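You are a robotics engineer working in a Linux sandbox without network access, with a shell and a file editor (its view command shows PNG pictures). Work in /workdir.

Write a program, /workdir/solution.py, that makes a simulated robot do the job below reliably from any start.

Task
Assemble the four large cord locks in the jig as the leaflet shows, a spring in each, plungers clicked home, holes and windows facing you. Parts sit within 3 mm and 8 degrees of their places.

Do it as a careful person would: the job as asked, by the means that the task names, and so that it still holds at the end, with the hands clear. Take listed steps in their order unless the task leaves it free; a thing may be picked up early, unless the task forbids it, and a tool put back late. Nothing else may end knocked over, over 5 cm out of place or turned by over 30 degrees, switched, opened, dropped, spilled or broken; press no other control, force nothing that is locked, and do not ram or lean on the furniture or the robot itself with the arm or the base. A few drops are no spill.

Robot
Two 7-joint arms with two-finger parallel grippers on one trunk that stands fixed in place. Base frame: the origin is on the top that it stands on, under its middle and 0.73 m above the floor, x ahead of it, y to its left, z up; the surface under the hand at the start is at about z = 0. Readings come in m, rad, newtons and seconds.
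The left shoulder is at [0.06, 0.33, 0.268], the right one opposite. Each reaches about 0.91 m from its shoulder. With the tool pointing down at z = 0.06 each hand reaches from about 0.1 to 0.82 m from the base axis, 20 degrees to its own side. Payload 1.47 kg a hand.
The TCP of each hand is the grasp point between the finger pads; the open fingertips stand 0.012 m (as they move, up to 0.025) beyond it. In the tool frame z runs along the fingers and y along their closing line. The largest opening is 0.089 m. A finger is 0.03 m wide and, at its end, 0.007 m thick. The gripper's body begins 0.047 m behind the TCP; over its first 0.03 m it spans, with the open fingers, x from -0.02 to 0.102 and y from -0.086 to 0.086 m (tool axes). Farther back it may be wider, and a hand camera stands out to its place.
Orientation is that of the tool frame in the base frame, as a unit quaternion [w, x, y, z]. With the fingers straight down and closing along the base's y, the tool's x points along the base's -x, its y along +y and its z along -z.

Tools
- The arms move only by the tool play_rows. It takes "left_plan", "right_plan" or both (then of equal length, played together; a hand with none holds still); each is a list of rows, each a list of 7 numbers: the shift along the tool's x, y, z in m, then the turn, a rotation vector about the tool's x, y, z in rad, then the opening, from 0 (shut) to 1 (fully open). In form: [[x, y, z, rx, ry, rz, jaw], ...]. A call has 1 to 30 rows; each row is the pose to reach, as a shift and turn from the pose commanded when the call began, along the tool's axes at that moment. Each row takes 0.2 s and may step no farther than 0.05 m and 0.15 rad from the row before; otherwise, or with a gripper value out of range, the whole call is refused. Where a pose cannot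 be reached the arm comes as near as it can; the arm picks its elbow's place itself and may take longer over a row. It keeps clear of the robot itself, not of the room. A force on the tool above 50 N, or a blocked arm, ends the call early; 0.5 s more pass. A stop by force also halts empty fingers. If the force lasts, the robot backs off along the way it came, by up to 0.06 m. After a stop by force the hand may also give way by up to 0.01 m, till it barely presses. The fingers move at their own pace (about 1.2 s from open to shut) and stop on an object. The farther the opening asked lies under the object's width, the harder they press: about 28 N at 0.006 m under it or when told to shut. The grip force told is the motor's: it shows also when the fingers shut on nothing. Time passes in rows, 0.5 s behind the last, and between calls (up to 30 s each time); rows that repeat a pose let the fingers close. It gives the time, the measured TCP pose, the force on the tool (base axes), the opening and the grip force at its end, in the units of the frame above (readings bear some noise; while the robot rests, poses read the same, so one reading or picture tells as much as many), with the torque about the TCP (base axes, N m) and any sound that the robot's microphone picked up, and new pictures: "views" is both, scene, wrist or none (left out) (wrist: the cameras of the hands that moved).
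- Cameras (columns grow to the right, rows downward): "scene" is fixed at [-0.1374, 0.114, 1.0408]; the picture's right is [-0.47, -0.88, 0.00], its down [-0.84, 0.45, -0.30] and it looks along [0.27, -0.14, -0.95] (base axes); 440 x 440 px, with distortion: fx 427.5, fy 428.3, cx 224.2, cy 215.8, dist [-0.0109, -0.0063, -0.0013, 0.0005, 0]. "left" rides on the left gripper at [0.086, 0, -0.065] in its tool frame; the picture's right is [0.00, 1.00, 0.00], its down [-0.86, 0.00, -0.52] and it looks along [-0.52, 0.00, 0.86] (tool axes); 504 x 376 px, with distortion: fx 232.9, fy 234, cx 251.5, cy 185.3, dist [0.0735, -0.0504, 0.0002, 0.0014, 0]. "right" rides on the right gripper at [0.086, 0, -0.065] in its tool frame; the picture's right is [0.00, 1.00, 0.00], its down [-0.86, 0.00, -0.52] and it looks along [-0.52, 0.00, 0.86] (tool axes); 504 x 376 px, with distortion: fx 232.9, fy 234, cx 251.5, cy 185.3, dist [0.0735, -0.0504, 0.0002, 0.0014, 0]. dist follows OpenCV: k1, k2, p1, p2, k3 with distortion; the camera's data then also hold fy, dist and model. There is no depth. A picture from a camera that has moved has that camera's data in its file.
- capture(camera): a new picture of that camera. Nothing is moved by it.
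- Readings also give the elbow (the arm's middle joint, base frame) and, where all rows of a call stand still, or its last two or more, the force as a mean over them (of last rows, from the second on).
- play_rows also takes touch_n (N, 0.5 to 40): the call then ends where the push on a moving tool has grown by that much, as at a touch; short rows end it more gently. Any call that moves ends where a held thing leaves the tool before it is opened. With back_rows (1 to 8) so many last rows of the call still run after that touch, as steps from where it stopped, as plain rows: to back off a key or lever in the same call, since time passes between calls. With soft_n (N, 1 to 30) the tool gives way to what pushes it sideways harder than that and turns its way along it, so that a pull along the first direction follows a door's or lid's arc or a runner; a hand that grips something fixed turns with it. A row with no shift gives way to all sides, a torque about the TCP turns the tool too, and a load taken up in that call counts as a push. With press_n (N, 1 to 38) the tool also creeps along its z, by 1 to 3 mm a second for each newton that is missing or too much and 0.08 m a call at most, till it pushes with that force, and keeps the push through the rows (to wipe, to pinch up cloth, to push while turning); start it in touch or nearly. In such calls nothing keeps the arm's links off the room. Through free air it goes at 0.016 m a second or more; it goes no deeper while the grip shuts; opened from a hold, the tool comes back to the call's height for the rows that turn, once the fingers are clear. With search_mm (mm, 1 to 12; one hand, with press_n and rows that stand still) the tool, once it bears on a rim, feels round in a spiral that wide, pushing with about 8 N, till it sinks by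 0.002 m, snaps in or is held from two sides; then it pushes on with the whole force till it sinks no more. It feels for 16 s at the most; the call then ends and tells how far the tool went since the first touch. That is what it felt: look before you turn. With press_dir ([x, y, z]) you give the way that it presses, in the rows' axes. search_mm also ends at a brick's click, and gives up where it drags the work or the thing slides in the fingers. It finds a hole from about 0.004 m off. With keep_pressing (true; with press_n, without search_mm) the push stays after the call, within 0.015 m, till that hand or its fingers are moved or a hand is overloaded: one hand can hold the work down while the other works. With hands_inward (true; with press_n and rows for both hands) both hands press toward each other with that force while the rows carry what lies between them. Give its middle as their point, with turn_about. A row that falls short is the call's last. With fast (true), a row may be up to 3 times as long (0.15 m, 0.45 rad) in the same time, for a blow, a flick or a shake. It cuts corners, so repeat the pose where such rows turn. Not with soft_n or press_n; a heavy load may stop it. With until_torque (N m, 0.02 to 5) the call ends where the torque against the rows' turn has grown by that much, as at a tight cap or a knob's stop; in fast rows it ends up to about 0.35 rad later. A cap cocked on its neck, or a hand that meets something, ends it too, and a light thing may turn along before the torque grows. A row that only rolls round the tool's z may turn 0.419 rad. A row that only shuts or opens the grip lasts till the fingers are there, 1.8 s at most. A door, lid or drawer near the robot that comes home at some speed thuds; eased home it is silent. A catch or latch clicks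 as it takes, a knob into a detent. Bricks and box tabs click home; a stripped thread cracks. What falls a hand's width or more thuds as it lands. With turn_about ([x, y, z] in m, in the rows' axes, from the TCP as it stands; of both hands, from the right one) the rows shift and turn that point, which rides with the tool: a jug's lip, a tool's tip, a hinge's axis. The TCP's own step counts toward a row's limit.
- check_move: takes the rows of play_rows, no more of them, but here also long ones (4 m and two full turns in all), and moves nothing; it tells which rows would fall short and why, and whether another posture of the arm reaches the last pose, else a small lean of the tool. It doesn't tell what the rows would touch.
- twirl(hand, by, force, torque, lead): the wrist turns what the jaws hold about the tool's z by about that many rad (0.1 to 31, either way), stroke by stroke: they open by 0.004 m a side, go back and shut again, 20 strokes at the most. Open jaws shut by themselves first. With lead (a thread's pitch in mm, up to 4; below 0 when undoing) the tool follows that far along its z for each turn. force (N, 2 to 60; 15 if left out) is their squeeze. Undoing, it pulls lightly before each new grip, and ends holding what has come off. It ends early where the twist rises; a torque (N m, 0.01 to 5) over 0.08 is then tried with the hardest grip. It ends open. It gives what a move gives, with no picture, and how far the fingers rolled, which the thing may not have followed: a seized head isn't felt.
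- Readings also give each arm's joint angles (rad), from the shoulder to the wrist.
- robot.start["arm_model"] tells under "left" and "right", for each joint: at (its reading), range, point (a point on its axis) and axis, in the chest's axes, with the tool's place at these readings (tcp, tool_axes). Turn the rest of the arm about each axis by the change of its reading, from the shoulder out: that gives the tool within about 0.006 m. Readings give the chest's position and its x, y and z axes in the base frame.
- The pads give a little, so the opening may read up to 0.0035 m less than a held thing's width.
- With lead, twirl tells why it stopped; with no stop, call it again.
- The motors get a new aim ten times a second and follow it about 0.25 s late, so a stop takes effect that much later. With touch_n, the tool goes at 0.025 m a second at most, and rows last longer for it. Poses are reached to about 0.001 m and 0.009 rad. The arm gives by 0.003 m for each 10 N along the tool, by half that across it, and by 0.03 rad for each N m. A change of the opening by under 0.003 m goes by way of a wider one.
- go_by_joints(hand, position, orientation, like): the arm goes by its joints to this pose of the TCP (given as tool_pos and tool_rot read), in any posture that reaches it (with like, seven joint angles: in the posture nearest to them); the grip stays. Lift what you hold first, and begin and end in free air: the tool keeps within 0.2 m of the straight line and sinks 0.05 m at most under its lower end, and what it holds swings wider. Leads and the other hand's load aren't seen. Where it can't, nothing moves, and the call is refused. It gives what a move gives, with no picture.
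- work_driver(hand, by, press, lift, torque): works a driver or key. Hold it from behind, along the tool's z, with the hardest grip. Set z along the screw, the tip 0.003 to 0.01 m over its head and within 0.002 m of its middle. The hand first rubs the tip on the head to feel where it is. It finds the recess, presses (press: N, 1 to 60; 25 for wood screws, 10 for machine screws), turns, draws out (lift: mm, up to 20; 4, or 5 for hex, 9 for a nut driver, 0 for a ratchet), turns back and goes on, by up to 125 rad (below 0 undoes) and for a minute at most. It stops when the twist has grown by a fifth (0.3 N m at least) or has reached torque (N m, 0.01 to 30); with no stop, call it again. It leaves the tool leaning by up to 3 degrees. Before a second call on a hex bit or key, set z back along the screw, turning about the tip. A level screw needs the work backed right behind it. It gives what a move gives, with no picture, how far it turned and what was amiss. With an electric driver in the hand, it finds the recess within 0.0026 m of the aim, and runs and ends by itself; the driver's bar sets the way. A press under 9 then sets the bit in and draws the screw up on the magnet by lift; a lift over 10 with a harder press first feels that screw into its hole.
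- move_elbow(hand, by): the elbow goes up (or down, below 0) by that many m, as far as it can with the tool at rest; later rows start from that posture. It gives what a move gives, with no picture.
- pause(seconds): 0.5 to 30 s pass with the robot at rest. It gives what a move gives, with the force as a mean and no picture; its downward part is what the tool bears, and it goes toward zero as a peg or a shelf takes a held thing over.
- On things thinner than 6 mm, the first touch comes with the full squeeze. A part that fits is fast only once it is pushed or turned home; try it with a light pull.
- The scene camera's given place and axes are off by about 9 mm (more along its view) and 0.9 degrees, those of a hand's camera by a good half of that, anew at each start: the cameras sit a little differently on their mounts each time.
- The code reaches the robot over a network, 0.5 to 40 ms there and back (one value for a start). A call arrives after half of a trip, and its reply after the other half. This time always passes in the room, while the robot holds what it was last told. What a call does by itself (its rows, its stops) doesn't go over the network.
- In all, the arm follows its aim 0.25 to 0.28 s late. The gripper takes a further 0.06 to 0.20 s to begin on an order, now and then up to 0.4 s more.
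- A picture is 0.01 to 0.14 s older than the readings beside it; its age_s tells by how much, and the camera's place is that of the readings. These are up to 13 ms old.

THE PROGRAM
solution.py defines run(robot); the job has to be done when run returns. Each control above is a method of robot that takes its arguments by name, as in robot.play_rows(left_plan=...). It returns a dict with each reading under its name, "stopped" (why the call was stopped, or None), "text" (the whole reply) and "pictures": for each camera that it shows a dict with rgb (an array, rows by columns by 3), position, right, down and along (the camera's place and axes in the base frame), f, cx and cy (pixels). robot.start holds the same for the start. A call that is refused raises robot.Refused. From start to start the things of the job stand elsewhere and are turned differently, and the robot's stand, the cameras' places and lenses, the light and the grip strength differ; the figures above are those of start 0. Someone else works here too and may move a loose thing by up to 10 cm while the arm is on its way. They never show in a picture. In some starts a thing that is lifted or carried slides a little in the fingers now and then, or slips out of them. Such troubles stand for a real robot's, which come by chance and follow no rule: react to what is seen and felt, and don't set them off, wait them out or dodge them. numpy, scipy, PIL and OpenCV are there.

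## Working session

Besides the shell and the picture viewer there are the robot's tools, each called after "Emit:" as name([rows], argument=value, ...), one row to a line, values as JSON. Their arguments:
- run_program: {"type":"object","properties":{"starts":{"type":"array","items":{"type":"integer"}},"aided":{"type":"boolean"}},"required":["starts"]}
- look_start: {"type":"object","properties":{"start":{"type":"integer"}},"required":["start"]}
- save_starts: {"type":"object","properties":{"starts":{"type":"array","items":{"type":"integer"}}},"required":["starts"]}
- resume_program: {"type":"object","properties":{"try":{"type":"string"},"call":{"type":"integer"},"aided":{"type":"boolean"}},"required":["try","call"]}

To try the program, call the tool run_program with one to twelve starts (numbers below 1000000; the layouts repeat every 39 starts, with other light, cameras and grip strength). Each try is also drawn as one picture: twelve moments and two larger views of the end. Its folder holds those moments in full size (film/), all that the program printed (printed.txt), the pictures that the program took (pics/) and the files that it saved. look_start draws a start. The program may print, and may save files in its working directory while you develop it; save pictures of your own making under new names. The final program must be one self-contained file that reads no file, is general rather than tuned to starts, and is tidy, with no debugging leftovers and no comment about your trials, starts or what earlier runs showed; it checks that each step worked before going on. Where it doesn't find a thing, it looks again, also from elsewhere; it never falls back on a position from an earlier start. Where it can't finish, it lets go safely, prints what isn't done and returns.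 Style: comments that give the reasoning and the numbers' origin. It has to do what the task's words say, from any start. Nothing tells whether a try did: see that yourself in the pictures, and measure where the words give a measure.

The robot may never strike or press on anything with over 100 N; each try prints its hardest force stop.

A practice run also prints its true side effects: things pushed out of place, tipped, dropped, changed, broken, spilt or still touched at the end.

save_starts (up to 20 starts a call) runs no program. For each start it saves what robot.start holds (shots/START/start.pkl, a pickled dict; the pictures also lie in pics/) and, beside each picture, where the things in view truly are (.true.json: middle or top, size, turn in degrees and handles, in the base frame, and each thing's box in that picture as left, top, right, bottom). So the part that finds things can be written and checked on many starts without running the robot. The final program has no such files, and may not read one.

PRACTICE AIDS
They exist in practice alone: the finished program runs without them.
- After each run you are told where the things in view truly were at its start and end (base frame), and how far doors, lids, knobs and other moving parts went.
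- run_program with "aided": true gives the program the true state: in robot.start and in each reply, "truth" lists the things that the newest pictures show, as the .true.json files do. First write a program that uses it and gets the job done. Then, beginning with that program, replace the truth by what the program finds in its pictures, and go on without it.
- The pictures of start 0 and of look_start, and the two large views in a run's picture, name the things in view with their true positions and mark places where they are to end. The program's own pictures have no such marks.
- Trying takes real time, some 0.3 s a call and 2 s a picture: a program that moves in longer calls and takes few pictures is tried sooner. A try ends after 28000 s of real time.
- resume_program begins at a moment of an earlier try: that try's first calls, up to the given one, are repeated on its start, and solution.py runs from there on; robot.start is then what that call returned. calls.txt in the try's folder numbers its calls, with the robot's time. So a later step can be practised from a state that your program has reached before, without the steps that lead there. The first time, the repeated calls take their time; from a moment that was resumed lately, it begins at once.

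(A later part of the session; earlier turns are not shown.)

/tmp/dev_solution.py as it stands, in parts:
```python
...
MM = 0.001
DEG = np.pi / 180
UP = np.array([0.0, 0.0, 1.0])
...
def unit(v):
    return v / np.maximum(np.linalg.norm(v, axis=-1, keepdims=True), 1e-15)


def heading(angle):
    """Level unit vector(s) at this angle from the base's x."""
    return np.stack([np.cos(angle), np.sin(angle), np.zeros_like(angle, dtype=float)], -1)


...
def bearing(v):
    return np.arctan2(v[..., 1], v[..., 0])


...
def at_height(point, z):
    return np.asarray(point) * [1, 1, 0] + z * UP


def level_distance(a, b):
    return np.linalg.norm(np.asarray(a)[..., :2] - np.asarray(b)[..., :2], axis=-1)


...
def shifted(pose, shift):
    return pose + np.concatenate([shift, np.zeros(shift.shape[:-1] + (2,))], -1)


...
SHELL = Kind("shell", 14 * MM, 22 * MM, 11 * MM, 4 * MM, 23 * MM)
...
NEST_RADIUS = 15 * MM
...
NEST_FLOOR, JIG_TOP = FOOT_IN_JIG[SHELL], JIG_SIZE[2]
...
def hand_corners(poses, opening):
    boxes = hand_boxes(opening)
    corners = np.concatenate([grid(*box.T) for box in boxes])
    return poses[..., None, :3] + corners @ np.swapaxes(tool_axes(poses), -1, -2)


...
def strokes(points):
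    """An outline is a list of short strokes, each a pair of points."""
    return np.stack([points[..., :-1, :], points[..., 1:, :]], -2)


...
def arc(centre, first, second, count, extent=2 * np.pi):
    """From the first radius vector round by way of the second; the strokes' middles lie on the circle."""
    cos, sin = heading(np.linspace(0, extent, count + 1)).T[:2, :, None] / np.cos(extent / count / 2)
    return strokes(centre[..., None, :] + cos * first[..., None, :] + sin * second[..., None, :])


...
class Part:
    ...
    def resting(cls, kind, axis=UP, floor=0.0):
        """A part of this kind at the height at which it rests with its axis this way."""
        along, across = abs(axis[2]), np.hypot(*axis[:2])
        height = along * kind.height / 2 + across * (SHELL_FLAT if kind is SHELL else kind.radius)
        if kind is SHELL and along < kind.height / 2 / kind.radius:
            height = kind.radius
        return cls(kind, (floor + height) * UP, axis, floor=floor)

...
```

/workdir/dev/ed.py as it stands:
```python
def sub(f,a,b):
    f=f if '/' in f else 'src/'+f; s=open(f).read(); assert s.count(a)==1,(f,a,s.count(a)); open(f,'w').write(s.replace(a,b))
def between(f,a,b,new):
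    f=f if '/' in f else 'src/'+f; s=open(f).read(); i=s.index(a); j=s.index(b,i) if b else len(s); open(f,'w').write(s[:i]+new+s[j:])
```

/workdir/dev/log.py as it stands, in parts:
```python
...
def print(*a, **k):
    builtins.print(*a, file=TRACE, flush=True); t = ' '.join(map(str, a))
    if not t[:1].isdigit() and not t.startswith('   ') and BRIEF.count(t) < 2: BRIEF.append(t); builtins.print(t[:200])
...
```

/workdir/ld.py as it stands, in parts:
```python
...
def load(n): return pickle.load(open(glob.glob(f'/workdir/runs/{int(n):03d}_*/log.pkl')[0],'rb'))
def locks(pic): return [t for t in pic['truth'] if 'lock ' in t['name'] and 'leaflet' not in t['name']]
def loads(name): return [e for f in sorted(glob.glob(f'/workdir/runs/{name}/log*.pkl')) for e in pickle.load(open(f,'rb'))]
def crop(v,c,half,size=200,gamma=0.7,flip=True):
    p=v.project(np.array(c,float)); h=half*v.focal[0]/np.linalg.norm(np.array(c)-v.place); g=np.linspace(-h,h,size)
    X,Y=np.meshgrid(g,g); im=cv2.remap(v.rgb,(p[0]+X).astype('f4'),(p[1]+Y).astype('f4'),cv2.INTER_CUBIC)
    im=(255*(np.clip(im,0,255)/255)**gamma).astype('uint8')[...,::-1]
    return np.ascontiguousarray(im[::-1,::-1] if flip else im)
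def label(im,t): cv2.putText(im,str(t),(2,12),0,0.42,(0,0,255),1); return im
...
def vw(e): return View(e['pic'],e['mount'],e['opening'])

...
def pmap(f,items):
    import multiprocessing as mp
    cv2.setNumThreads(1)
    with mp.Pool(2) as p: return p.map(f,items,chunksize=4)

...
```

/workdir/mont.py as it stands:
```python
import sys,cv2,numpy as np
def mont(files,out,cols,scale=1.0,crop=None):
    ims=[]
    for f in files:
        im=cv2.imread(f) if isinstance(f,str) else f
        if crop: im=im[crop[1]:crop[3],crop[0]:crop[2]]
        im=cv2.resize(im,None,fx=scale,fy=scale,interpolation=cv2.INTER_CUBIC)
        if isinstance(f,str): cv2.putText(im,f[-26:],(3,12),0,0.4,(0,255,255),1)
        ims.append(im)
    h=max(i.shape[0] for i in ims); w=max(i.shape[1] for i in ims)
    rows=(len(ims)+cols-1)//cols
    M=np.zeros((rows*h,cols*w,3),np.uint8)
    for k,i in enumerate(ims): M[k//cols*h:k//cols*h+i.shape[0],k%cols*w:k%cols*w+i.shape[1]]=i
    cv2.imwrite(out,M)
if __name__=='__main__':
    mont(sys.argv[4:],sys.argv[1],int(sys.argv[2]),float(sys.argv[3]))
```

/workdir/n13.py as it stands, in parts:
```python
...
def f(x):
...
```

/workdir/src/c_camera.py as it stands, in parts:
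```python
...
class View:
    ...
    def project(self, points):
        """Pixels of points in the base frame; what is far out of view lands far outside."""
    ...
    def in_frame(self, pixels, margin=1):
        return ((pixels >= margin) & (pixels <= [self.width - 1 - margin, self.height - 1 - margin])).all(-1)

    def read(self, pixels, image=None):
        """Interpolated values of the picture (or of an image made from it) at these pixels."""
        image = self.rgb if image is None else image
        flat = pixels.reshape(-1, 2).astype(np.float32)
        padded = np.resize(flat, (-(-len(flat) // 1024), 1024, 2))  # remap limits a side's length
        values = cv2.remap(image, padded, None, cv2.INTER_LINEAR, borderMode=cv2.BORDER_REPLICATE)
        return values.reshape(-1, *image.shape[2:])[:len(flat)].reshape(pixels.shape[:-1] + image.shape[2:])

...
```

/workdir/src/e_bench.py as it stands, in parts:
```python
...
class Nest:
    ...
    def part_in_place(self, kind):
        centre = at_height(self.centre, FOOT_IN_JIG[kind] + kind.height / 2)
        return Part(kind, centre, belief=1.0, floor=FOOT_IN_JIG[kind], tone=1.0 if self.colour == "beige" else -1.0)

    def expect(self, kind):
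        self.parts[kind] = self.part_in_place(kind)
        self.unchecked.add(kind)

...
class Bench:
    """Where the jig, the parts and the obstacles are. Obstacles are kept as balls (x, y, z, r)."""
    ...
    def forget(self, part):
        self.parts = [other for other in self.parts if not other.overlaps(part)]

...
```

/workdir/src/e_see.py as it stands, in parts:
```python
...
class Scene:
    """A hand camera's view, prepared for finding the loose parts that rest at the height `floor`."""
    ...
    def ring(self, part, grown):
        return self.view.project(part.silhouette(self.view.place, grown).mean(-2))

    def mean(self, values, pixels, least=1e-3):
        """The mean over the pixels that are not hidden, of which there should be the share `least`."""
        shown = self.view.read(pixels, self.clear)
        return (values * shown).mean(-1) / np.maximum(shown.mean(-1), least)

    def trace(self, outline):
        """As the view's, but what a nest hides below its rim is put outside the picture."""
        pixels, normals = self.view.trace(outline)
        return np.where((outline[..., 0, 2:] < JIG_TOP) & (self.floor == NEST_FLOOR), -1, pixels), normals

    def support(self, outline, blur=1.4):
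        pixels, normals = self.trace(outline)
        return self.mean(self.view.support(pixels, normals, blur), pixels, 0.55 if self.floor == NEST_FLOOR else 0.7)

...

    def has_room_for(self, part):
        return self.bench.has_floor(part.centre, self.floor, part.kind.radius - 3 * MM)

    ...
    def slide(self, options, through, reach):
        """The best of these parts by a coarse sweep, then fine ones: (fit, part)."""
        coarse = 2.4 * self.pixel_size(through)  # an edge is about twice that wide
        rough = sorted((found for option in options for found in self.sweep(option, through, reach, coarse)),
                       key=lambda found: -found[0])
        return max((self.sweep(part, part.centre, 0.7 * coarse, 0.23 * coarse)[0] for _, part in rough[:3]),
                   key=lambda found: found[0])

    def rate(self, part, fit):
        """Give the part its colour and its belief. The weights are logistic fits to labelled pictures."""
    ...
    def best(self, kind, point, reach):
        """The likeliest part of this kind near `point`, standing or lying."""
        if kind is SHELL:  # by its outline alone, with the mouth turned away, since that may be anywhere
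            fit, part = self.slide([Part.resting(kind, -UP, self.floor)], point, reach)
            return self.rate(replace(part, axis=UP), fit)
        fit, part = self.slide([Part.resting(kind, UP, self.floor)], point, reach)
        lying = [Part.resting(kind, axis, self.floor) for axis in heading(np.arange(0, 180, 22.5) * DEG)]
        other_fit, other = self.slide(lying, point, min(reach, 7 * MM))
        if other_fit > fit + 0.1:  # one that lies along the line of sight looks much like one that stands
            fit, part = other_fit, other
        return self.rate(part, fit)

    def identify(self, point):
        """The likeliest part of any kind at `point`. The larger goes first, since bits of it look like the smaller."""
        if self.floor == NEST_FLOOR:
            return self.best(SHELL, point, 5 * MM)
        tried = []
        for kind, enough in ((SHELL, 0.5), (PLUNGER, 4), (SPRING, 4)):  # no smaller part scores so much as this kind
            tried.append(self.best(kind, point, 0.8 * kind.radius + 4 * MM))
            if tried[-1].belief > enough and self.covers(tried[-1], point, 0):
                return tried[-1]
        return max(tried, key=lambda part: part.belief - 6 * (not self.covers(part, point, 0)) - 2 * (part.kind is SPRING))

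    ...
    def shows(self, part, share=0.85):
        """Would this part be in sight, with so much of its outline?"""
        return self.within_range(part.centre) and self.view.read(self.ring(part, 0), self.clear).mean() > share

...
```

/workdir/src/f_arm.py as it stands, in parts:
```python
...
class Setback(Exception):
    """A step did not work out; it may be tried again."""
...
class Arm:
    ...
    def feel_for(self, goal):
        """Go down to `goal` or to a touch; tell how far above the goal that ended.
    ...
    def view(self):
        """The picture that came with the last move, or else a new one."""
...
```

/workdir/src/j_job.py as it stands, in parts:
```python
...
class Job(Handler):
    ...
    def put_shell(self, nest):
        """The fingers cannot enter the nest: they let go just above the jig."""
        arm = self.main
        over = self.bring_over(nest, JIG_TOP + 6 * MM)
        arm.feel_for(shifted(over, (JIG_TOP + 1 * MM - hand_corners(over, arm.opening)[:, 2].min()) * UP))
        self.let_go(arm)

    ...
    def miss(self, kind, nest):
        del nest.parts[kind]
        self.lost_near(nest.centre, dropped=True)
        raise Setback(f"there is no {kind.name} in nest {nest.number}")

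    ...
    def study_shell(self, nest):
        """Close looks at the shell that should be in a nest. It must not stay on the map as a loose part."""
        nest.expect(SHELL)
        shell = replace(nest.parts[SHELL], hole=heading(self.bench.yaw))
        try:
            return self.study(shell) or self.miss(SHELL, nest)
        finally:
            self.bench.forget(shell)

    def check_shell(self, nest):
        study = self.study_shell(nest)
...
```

```bash
cd /workdir; cat > n21.py <<'E'
# empty against filled nests
from ld import *
def work(r):
    o=[]; L=loads(r); rng=np.random.default_rng(1); ne=nf=0
    for i in rng.permutation(len(L)):
        e=L[i]
        if e['cam']=='scene' or i<4 or e['held']: continue
        e['mount']=[x for x in L if x['cam']==e['cam']][-1]['mount']
        if e['mount'] is None: continue
        v=vw(e); b=Bench(*L[-1]['jig']); sc=None; T=locks(e['pic'])
        for n in b.nests:
            if any(level_distance(t['centre'],n.centre)<0.008 and 'shell' in t['name'] for t in T): n.expect(SHELL)
        for n in b.nests:
            c=at_height(n.centre,0.026); s=c-v.place
            if np.linalg.norm(s)>0.2 or s@v.axes[:,2]<0.03 or not v.in_frame(v.project(c),45) or unit(s)[2]<-0.97: continue
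            near=[t for t in T if level_distance(t['centre'],n.centre)<0.035 and t['centre'][2]>0.02]
            sh=[t for t in near if 'shell' in t['name'] and level_distance(t['centre'],n.centre)<0.008]
            if any('plunger' in t['name'] for t in near) or (near and not sh): continue
            cls='empty' if not sh else 'tilt' if sh[0]['tilt']>5 else 'up'
            if cls=='empty' and ne>=14 or cls=='up' and nf>=8: continue
            sc=sc or Scene(v,b,NEST_FLOOR)
            if not sc.shows(n.part_in_place(SHELL),0.7): continue
            ne+=cls=='empty'; nf+=cls=='up'
            p=sc.best(SHELL,c,0.005)
            def col(pix):
                pix=pix[v.read(pix,sc.clear)>0.5]; return v.read(pix,v.logs)
            body=col(np.concatenate([sc.ring(p,-sh_*0.014) for sh_ in (0.2,0.4,0.6)])); top=col(v.project(n.centre+JIG_TOP*UP+0.021*heading(np.arange(24)*15*DEG)))
            far=unit(at_height(s,0)); side=np.cross(UP,far)
            arcs=[arc(at_height(n.centre,z),r_*(side*np.cos(.5)+far*np.sin(.5)),r_*(far*np.cos(.5)-side*np.sin(.5)),10,np.pi-1) for z,r_ in ((JIG_TOP,.0155),(NEST_FLOOR,.015),(JIG_TOP-.001,.015))]
            sup=[max(v.support(*v.trace(a+d*far*0.0005),1.0).mean() for d in (-2,-1,0,1,2)) for a in arcs]
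            o.append(dict(r=r,n=e['n'],cls=cls,b=p.belief,tone=p.tone,el=np.arcsin(-unit(s)[2])/DEG,d=np.linalg.norm(s),body=body,top=top,sup=sup,im=crop(v,c,0.026,110)))
    return o
if __name__=='__main__':
    R=[f.split('/')[1] for f in sorted(glob.glob('runs/03[045]_start*')) if glob.glob(f+'/log*.pkl')]
    A=sum(pmap(work,R),[]); pickle.dump(A,open('/tmp/nest.pkl','wb'))
    E=sorted([a for a in A if a['cls']=='empty'],key=lambda a:-a['b'])[:24]; T=sorted([a for a in A if a['cls']=='tilt'],key=lambda a:a['b'])[:24]
    ims=[label(a['im'],'%.1f e%.0f'%(a['b'],a['el'])) for a in E+T]
    cv2.imwrite('v/a.png',np.vstack([np.hstack(ims[i:i+12]) for i in range(0,48,12)])); print(len(A))
E
time python n21.py
```

```text
667
real	1m43.128s
user	2m52.984s
sys	0m10.042s
```

View /workdir/v/a.png

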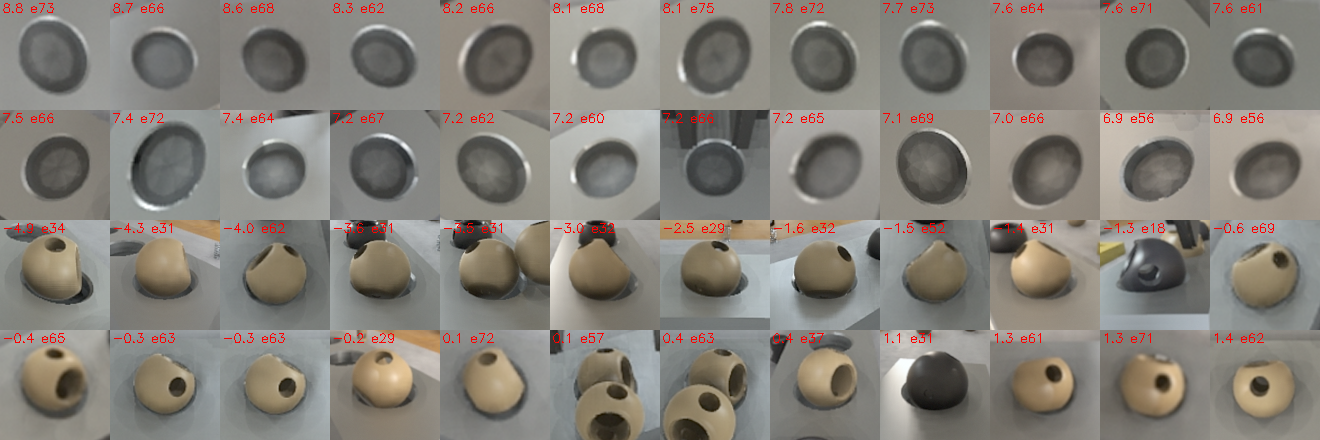

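```bash
cd /workdir; cat > n22.py <<'E'
from ld import *
A=[a for a in pickle.load(open('/tmp/nest.pkl','rb')) if len(a['body'])>20 and len(a['top'])>5]
def F(a):
    b=np.median(a['body'],0); t=np.median(a['top'],0); bb=a['body'][a['body'][:,1]>=np.median(a['body'][:,1])]; bb=np.median(bb,0)
    return [b[1]-t[1],(bb[0]-bb[2])-(t[0]-t[2]),a['tone'],*a['sup'],a['b']]
names='dark warm tone rim foot cham belief'.split()
for cls,sel in (('empty',lambda a:a['cls']=='empty'),('black',lambda a:a['cls']!='empty' and F(a)[1]<0.25),('beige',lambda a:a['cls']!='empty' and F(a)[1]>=0.25)):
  for lo,hi in ((0,42),(42,90)):
    X=np.array([F(a) for a in A if sel(a) and lo<=a['el']<hi]); print(cls,lo,len(X))
    print('   ',' | '.join(f"{n} {' '.join('%.2f'%x for x in np.percentile(X[:,i],[0,3,50,97,100]))}" for i,n in enumerate(names)))
import itertools
im=np.full((500,1300,3),255,'uint8')
for a in A:
    f=F(a); c=(0,0,255) if a['cls']=='empty' else (255,0,0) if a['cls']=='up' else (0,160,0); k=1 if a['el']<42 else -1
    cv2.circle(im,(int(450+f[0]*170),int(400-f[1]*400)),3,c,k); cv2.circle(im,(int(1100+f[0]*170),int(350-(f[3]+f[4])*170)),3,c,k)
cv2.imwrite('v/a.png',im)
E
python n22.py 2>&1 | grep -v Warn
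```

```text
empty 0 155
    dark -1.33 -0.92 -0.54 -0.03 -0.01 | warm -0.11 -0.06 -0.00 0.02 0.12 | tone -0.29 -0.21 0.01 0.18 0.28 | rim 0.25 0.35 0.63 0.88 0.94 | foot 0.03 0.14 0.44 0.72 0.77 | cham 0.30 0.41 0.74 0.90 0.92 | belief -12.16 -10.88 -6.86 -3.33 -2.18
empty 42 186
    dark -1.04 -0.72 -0.61 -0.35 -0.00 | warm -0.09 -0.06 -0.02 0.01 0.03 | tone -0.29 -0.29 -0.17 -0.00 0.14 | rim 0.17 0.34 0.59 0.83 0.92 | foot 0.19 0.35 0.57 0.78 0.88 | cham 0.20 0.48 0.72 0.89 0.92 | belief -6.04 -3.94 4.21 8.10 8.84
black 0 89
    dark -1.80 -1.72 -1.05 -0.29 -0.03 | warm -0.27 -0.10 0.02 0.22 0.24 | tone -0.52 -0.48 -0.31 0.40 0.47 | rim -0.26 -0.11 0.16 0.48 0.50 | foot -0.36 -0.23 0.18 0.49 0.57 | cham -0.25 -0.21 0.17 0.50 0.56 | belief -4.87 -0.05 8.29 14.25 15.11
black 42 103
    dark -1.98 -1.66 -1.10 -0.64 -0.58 | warm -0.08 -0.07 0.02 0.13 0.15 | tone -0.52 -0.46 -0.31 -0.20 -0.17 | rim -0.20 -0.11 0.45 0.85 0.93 | foot -0.28 -0.24 0.06 0.39 0.61 | cham -0.25 -0.16 0.35 0.86 0.93 | belief 3.73 5.29 10.39 15.46 16.50
beige 0 70
    dark -1.28 -1.05 -0.28 0.27 0.46 | warm 0.25 0.26 0.35 0.50 0.55 | tone 0.06 0.14 0.40 0.64 0.68 | rim -0.46 -0.33 0.03 0.43 0.57 | foot -0.32 -0.24 0.18 0.56 0.63 | cham -0.51 -0.29 0.05 0.43 0.66 | belief -4.93 -3.53 4.66 10.61 12.24
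beige 42 64
    dark -1.06 -0.93 -0.18 0.26 0.28 | warm 0.31 0.36 0.44 0.53 0.54 | tone 0.08 0.27 0.49 0.63 0.65 | rim -0.23 -0.15 0.39 0.72 0.83 | foot -0.23 -0.18 0.01 0.50 0.59 | cham -0.16 -0.09 0.32 0.56 0.72 | belief -4.02 -0.71 6.20 10.98 12.75
```

View /workdir/v/a.png

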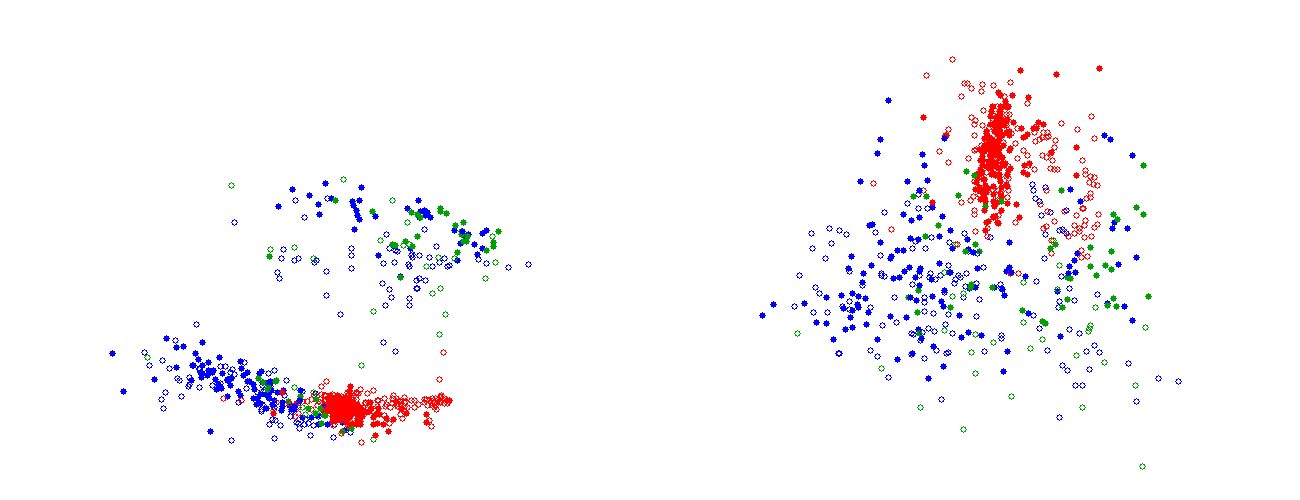

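```bash
cd /workdir; python - <<'E'
import sys; sys.path.insert(0,'dev')
from ed import *
between('e_see.py','''        if kind is SHELL:  # by its outline alone''','''    def identify''','''        if kind is SHELL:  # by its outline alone, with the mouth turned away, since that may be anywhere
            fit, part = self.slide([Part.resting(kind, -UP, self.floor)], point, reach)
            part, point, axes = replace(part, axis=UP), part.centre, [unit(part.centre - self.view.place)]
        else:
            fit, part = self.slide([Part.resting(kind, UP, self.floor)], point, reach)
            axes = heading(np.arange(0, 180, 22.5) * DEG)
        other_fit, other = self.slide([Part.resting(kind, axis, self.floor) for axis in axes], point, min(reach, 7 * MM))
        if other_fit > fit + 0.1:  # one that lies along the line of sight looks much like one that stands
            fit, part = other_fit, other
        return self.rate(part, fit)

''')
E
sed -i 's/sup=\[max(v.support(\*v.trace(a+d\*far\*0.0005),1.0).mean() for d in (-2,-1,0,1,2)) for a in arcs\]/sup=[max(v.support(*v.trace(a+d*far*0.001),1.4).mean() for d in (-1,0,1)) for a in arcs]+[v.support(*v.trace(a),1.4).mean() for a in arcs]; ground=col(sc.ring(p,0.005))/; s/top=top,sup=sup/top=top,ground=ground,sup=sup/' n21.py; time python n21.py
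cat > n23.py <<'E'
from ld import *
from scipy.optimize import minimize
A=[a for a in pickle.load(open('/tmp/nest.pkl','rb')) if len(a['body'])>20 and len(a['top'])>5 and np.isfinite(a['b'])]
def F(a,g='top'):
    b=np.median(a['body'],0); t=np.median(a[g],0)
    return dict(b=a['b'],dark=t[1]-b[1],dk=max(t[1]-b[1],0.6),warm=(b[0]-b[2])-(t[0]-t[2]),absw=b[0]-b[2],tone=a['tone'],pos=max(a['tone'],0),rim=a['sup'][0],foot=a['sup'][1],cham=a['sup'][2],rim0=a['sup'][3],foot0=a['sup'][4],cham0=a['sup'][5],el=np.sin(a['el']*DEG),both=a['sup'][1]+a['sup'][2],both0=a['sup'][4]+a['sup'][5])
y=np.array([a['cls']!='empty' for a in A])*2-1; print(len(y),(y>0).sum())
for g in ('top','ground'):
  for ks in ('b warm dark both','b warm dark both0','b warm dk both el','b warm dark both el','b warm dark el','b warm both el','b both el','b warm dark foot0 el','b warm dark both0 el'):
    ks=ks.split(); X=np.array([[F(a,g)[k] for k in ks]+[1] for a in A]); sd=X.std(0)
    w=minimize(lambda w:np.logaddexp(0,-y*(X@w)).sum()+0.05*((w*sd)**2).sum(),np.zeros(X.shape[1])).x; z=X@w
    print(g,dict(zip(ks+['1'],w.round(2).tolist())),'loss %.1f'%np.logaddexp(0,-y*z).sum(),'empty top',np.sort(z[y<0])[::-1][:4].round(1),'full low',np.sort(z[y>0])[:4].round(1))
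E
python n23.py
```

```text
667
667 326
top {'b': 0.77, 'warm': 26.46, 'dark': 4.37, 'both': -11.89, '1': 4.93} loss 22.0 empty top [ 1.7  1.3 -0.6 -1. ] full low [-1.3 -1.3 -1.2 -1. ]
top {'b': 0.46, 'warm': 28.51, 'dark': 6.96, 'both0': -5.21, '1': -4.48} loss 69.8 empty top [1.8 1.  0.9 0.8] full low [-6.6 -5.3 -4.  -3.5]
top {'b': 0.93, 'warm': 21.27, 'dk': 6.64, 'both': -9.89, 'el': -5.3, '1': 4.39} loss 18.0 empty top [ 2.2 -0.7 -1.2 -1.4] full low [-1.9 -1.7 -1.1 -0.6]
top {'b': 0.96, 'warm': 24.35, 'dark': 4.4, 'both': -10.37, 'el': -6.22, '1': 7.26} loss 19.1 empty top [ 1.7 -0.5 -1.  -1.3] full low [-2.1 -1.6 -1.3 -0.4]
top {'b': 0.86, 'warm': 27.63, 'dark': 4.94, 'el': -15.32, '1': 3.78} loss 59.5 empty top [2.6 1.1 0.4 0.3] full low [-4.  -3.  -2.9 -2.7]
top {'b': 1.15, 'warm': 23.43, 'both': -11.08, 'el': -6.5, '1': 10.33} loss 23.0 empty top [-0.2 -0.7 -0.9 -1. ] full low [-2.5 -2.1 -1.6 -0.7]
top {'b': 0.71, 'both': -10.55, 'el': -5.18, '1': 11.51} loss 57.9 empty top [3.6 0.8 0.6 0.4] full low [-4.9 -2.1 -1.9 -1.8]
top {'b': 0.86, 'warm': 25.1, 'dark': 3.69, 'foot0': -7.22, 'el': -14.28, '1': 5.73} loss 46.7 empty top [3.9 2.  1.4 1.2] full low [-2.2 -1.7 -1.7 -1.6]
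top {'b': 0.82, 'warm': 27.29, 'dark': 6.03, 'both0': -4.82, 'el': -13.14, '1': 4.55} loss 45.4 empty top [2.8 0.7 0.3 0.1] full low [-4.8 -3.6 -2.9 -2.4]
ground {'b': 0.86, 'warm': 27.96, 'dark': 7.26, 'both': -11.41, '1': 1.8} loss 13.9 empty top [-0.3 -0.3 -1.1 -1.3] full low [-1.6 -1.1 -1.  -0.7]
ground {'b': 0.55, 'warm': 30.6, 'dark': 9.84, 'both0': -5.63, '1': -6.78} loss 50.4 empty top [1.  0.6 0.3 0.2] full low [-4.5 -3.8 -3.6 -2.9]
ground {'b': 0.85, 'warm': 24.51, 'dk': 9.85, 'both': -10.29, 'el': -1.01, '1': -0.5} loss 13.6 empty top [ 0.3 -0.6 -1.6 -1.6] full low [-1.6 -1.4 -1.  -0.8]
ground {'b': 0.87, 'warm': 27.79, 'dark': 7.18, 'both': -11.35, 'el': -0.26, '1': 1.96} loss 13.9 empty top [-0.3 -0.3 -1.1 -1.3] full low [-1.6 -1.1 -1.  -0.8]
ground {'b': 0.84, 'warm': 28.98, 'dark': 6.35, 'el': -13.28, '1': 1.2} loss 51.9 empty top [ 1.5  0.3  0.2 -0. ] full low [-4.  -3.8 -2.9 -2.8]
ground {'b': 1.13, 'warm': 23.65, 'both': -11.33, 'el': -5.03, '1': 9.43} loss 21.4 empty top [-0.1 -0.9 -0.9 -1. ] full low [-2.2 -2.1 -1.3 -0.3]
ground {'b': 0.71, 'both': -10.55, 'el': -5.18, '1': 11.51} loss 57.9 empty top [3.6 0.8 0.6 0.4] full low [-4.9 -2.1 -1.9 -1.8]
ground {'b': 0.86, 'warm': 26.57, 'dark': 4.9, 'foot0': -7.22, 'el': -12.62, '1': 3.43} loss 40.1 empty top [1.8 1.6 1.5 0.9] full low [-3.  -2.1 -1.6 -1.1]
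ground {'b': 0.78, 'warm': 28.98, 'dark': 7.51, 'both0': -4.84, 'el': -9.81, '1': 0.98} loss 39.5 empty top [ 0.2  0.   0.  -0.1] full low [-4.8 -3.3 -3.  -2.9]
real	1m36.550s
user	2m38.996s
sys	0m10.240s
```

```bash
cd /workdir; grep -n "def rate" -A26 src/e_see.py; grep -n "def best" -A16 src/e_see.py
```

```text
122:    def rate(self, part, fit):
123-        """Give the part its colour and its belief. The weights are logistic fits to labelled pictures."""
124-        view = self.view
125-        inner = np.concatenate([self.ring(part, -share * part.kind.radius) for share in (0.2, 0.4, 0.6)])
126-        outer = self.ring(part, 5 * MM)
127-        inner, outer = (pixels[view.read(pixels, self.clear) > 0.5] for pixels in (inner, outer))
128-        if min(len(inner) / 3, len(outer)) < 10 or not self.has_room_for(part):
129-            return replace(part, belief=-np.inf)
130-        body, ground = view.read(inner, view.logs), view.read(outer, view.logs)
131-        red, green, blue = np.median(body, axis=0)
132-        odd = np.percentile(view.read(inner, self.odd), 25)
133-        off_hue = abs(red - green - 0.55 * (green - blue))  # grey, beige and wood all lie on this line
134-        prior = -6 * (self.bench.beyond_area(part.centre) > 0) - 2 * (self.floor == BLOCK_TOP)  # its holes look like springs
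135-        if part.kind is not SPRING:
136-            edges = 25 * self.support(part.silhouette(view.place), 0.7) + 3 * max(self.mouth_fit(part), 0)
137-            return replace(part, tone=tone(body, ground), belief=prior + edges + 47 * odd - 12 * off_hue - 17)
138-        # Steel wire is finely striped, a little bluer than any ground, and makes it about 30 % darker.
139-        stripes = np.log(np.percentile(view.read(inner, self.grain), 30) / np.percentile(view.read(outer, self.grain), 70))
140-        redder = np.clip(red - green - np.percentile(ground[:, 0] - ground[:, 1], 20), -0.08, 0.08)
141-        shade = 55 * redder + 13 * abs(green - np.median(ground[:, 1]) + 0.3) + 5 * off_hue
142-        return replace(part, belief=prior + 5.4 * fit + 1.7 * stripes - shade + 27 * odd - 9.7)
143-
144-    def best(self, kind, point, reach):
145-        """The likeliest part of this kind near `point`, standing or lying."""
146-        if kind is SHELL:  # by its outline alone, with the mouth turned away, since that may be anywhere
147-            fit, part = self.slide([Part.resting(kind, -UP, self.floor)], point, reach)
148-            part, point, axes = replace(part, axis=UP), part.centre, [unit(part.centre - self.view.place)]
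144:    def best(self, kind, point, reach):
145-        """The likeliest part of this kind near `point`, standing or lying."""
146-        if kind is SHELL:  # by its outline alone, with the mouth turned away, since that may be anywhere
147-            fit, part = self.slide([Part.resting(kind, -UP, self.floor)], point, reach)
148-            part, point, axes = replace(part, axis=UP), part.centre, [unit(part.centre - self.view.place)]
149-        else:
150-            fit, part = self.slide([Part.resting(kind, UP, self.floor)], point, reach)
151-            axes = heading(np.arange(0, 180, 22.5) * DEG)
152-        other_fit, other = self.slide([Part.resting(kind, axis, self.floor) for axis in axes], point, min(reach, 7 * MM))
153-        if other_fit > fit + 0.1:  # one that lies along the line of sight looks much like one that stands
154-            fit, part = other_fit, other
155-        return self.rate(part, fit)
156-
157-    def identify(self, point):
158-        """The likeliest part of any kind at `point`. The larger goes first, since bits of it look like the smaller."""
159-        if self.floor == NEST_FLOOR:
160-            return self.best(SHELL, point, 5 * MM)
```

```bash
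cd /workdir; python - <<'E'
import sys; sys.path.insert(0,'dev')
from ed import *
sub('e_see.py','''  # its holes look like springs
''','''  # its holes look like springs
        if self.floor == NEST_FLOOR:  # from above, an empty nest has a shell's outline; but it is grey, and its wall shows
            lighter = np.median(body, axis=0) - np.median(ground, axis=0)
            prior = lighter @ [32, -8.4, -32] - 13 * self.wall_fit(part.centre) + 2
''')
sub('e_see.py','''    def has_room_for(self, part):''','''    def wall_fit(self, point):
        """How well the picture draws the top and the foot of the far wall of the nest at this point."""
        centre = min((nest.centre for nest in self.bench.nests), key=lambda centre: level_distance(centre, point))
        away = bearing(centre - self.view.place)
        edge = strokes(centre + NEST_RADIUS * heading(away + np.linspace(-60, 60, 11) * DEG))
        return sum(max(self.view.support(*self.view.trace(edge + height * UP + shift * heading(away)), 1.4).mean()
                       for shift in (-MM, 0, MM)) for height in (NEST_FLOOR, JIG_TOP - 1 * MM))

    def has_room_for(self, part):''')
sub('j_job.py','''        arm.feel_for(shifted(over, (JIG_TOP + 1 * MM - hand_corners(over, arm.opening)[:, 2].min()) * UP))
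''','''        if arm.feel_for(shifted(over, (JIG_TOP + 1 * MM - hand_corners(over, arm.opening)[:, 2].min()) * UP)) > 6 * MM:
            nest.expect(SHELL)
            raise Setback(f"nest {nest.number} is not empty")
''')
sub('j_job.py','''        try:
            return self.study(shell) or self.miss(SHELL, nest)
        finally:
            self.bench.forget(shell)
''','''        try:
            study = self.study(shell)
        finally:
            self.bench.forget(shell)
        if study is None or len(study.misses) > 1:  # one look may be deceived by a shell beside the nest
            self.miss(SHELL, nest)
        return study
''')
E
python n21.py; python - <<'E'
from ld import *
A=pickle.load(open('/tmp/nest.pkl','rb'))
for c in ('empty','up','tilt'): print(c,np.percentile([a['b'] for a in A if a['cls']==c and np.isfinite(a['b'])],[0,1,5,50,95,99,100]).round(1), sum(not np.isfinite(a['b']) for a in A if a['cls']==c))
E
awk '/^[0-9]+ /{n=$1} n>=244 && n<=247 || n>=260 && n<=262' runs/035_start215/trace.txt | cut -c1-420
```

```text
667
empty [-29.9 -25.  -22.5 -12.   -2.9  -1.6  -0.8] 0
up [-0.2  1.2  5.  19.7 30.9 33.6 37.2] 0
tilt [-1.6 -0.8  1.  15.  29.6 33.3 34.8] 0
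244 [1068+4.5] do/attempt/take_turn/fetch/pick/lift t613 l 8 [415.6 339.7  93.3] [-130.3    0.2] o 0.0265 g 15.8 F [-0.7, 0.3, 0.5] 
246 [1073+9.5] do/attempt/take_turn/put_shell/put_shell/bring_over t618 l 21 [319.8 141.7  68.9] [179.9  -0.6] o 0.0265 g 15.4 F [1.9, 0.5, 12.8] 
     #85 shell [0.316, 0.142, 0.028] y72 t61 tool[-4.1  0.8 40.9]; shell [0.321, 0.142, 0.053] y89 t9 tool[ 1.2  0.8 15.9] held[ 0.1  0.  21.3]
Setback: the left arm was stopped on its way.
247 [1083+3.4] do/attempt/recover/lift t620 l 6 [315.8 143.7  86.5] [179.8   0. ] o 0.0265 g 14.9 F [0.5, 0.0, -0.6] 
261 [1121+8.5] do/attempt/take_turn/put_shell/put_shell/bring_over t646 l 18 [320.  141.2  68.5] [179.9  -0.9] o 0.027 g 13.7 F [1.0, -0.9, 12.4] 
     #88 shell [0.317, 0.143, 0.028] y78 t57 tool[-3.5 -1.1 40.4]; shell [0.321, 0.141, 0.052] y88 t18 tool[ 0.9  1.2 16.5] held[-0.5  0.  21. ]
Setback: the left arm was stopped on its way.
262 [1129+3.2] do/attempt/recover/lift t648 l 6 [316.4 145.6  86.9] [179.9  -0.2] o 0.027 g 13.5 F [-0.1, -0.5, 0.6] 
```

```bash
cd /workdir && ls && wc -l src/*.py && cat build.py && cat dev/x_say.py && cat dev/x_tilt.py && ls runs | tail -12
```

```text
b1.out
b1.py
b2.py
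b3.py
b4.py
base.py
bel.pkl
bores.pkl
build.py
c1.py
c2.py
c3.py
c4.py
c5.py
cal.pkl
cal0.npy
col.pkl
cr.py
d1.py
d2.py
dev
e1.py
ends.pkl
ev.py
ev2.py
ex.py
f1.py
f2.py
f3.py
f4.py
f5.py
f6.py
feat.pkl
g1.py
g2.py
g3.py
g4.py
g5.py
g6.py
h1.py
h2.py
holes.pkl
id.pkl
j1.py
j2.py
j3.py
j4.py
j5.py
jigs.pkl
k1.py
k10.py
k11.py
k12.py
k13.py
k14.py
k15.py
k16.py
k2.py
k3.py
k4.py
k5.py
k6.py
k7.py
k8.py
k9.py
kinds.pkl
lay.py
lay2.py
ld.py
lying.pkl
m1.py
m10.py
m11.py
m2.py
m3.py
m4.py
m5.py
m6.py
m7.py
m8.py
m9.py
meas.pkl
mont.py
n1.py
n10.py
n11.py
n12.py
n13.py
n14.py
n15.py
n16.py
n17.py
n18.py
n19.py
n2.py
n20.py
n21.py
n22.py
n23.py
n3.py
n4.py
n5.py
n6.py
n7.py
n8.py
n9.py
off.py
old
p1.py
p2.py
p3.py
p4.py
p5.py
p6.py
p7.py
pics
pl.pkl
post.pkl
q1.py
q10.py
q2.py
q3.py
q4.py
q5.py
q6.py
q7.py
q8.py
q9.py
rings.pkl
rings2.pkl
runs
s1.py
s10.py
s11.py
s12.py
s13.py
s14.py
s15.py
s16.py
s17.py
s18.py
s19.py
s2.py
s20.py
s3.py
s4.py
s5.py
s6.py
s7.py
s8.py
s9.py
shl.pkl
shots
sight.pkl
solution.py
src
start0
su.py
t1.py
t2.py
t3.py
t4.py
t5.py
tr.py
trace.txt
v
why.py
    93 src/a_geometry.py
    75 src/b_shapes.py
   110 src/c_camera.py
    49 src/d_outline.py
   110 src/d_part.py
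    65 src/d_vision.py
    61 src/d_zcal.py
   162 src/e_bench.py
   259 src/e_see.py
   124 src/e_study.py
    53 src/e_tell.py
   215 src/f_arm.py
   118 src/g_move.py
   226 src/h_find.py
   206 src/i_handle.py
   236 src/j_job.py
  2162 total
import sys,glob
mode=sys.argv[1] if len(sys.argv)>1 else 'dev'
s=''.join(open(f).read() for f in sorted(glob.glob('src/*.py')))
if mode=='stub': s+=open('dev/stub.py').read()
for extra in sys.argv[2:]: s+=open(extra).read()
if mode!='final': s+=open('dev/log.py').read()
compile(s,'solution.py','exec'); open('solution.py','w').write(s); print(mode,len(s.splitlines()),'lines')

_see_spring = see_spring
def see_spring(view, nest):
    s = _see_spring(view, nest); t = [t['tilt'] for t in lock_truth(view.picture) if 'spring' in t['name'] and level_distance(t['centre'], nest.centre) < 0.012]
    print('SPRING' if not (s and (not t or s.upright == (t[0] % 177 < 4))) else '      spring', nest.number, s and ('upright' if s.upright else 'leans'), t); return s
_see_plunger = see_plunger
def see_plunger(scene, nest):
    s = _see_plunger(scene, nest); print('      plunger', nest.number, s and round(s.centre[2] * 1000 - 36.5, 2)); return s
LIMIT = 3300
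LIMIT = 1500
_put_shell = Job.put_shell; DROPPED = set()
def put_shell(self, nest):
    if nest.number in DROPPED: return _put_shell(self, nest)
    DROPPED.add(nest.number); arm = self.main
    rng = np.random.default_rng(int(abs(self.robot.start['pictures']['left']['rgb'].astype(int).sum())) + nest.number)
    over = self.bring_over(nest, JIG_TOP + 28 * MM)
    spot = at_height(nest.centre, 0.066) + (self.bench.axes @ [rng.choice([0, 0.006, 0.012, -0.02, -0.06]), 0, 0])
    poses = poses_holding(spot, arm.held.centre, np.full(4, over[3]), rng.permutation([50, 40, -30, -45]) * DEG)
    poses = poses[self.room(arm, poses, 0.04) > 4 * MM]
    self.travel(arm, poses, look=False)
    arm.set_jaw(0.04)
Job.put_shell = put_shell
_assemble = Job.assemble
def assemble(self):
    self.bench.nests[2].has = self.bench.nests[3].has = lambda kind: True
    for n in self.bench.nests[:2]: n.has = (lambda n: lambda kind: kind is not SHELL or Nest.has(n, kind))(n)
    return _assemble(self)
Job.assemble = assemble
034_start191
034_start193
034_start210
034_start228
035_start195
035_start198
035_start199
035_start204
035_start209
035_start214
035_start215
035_start222
```

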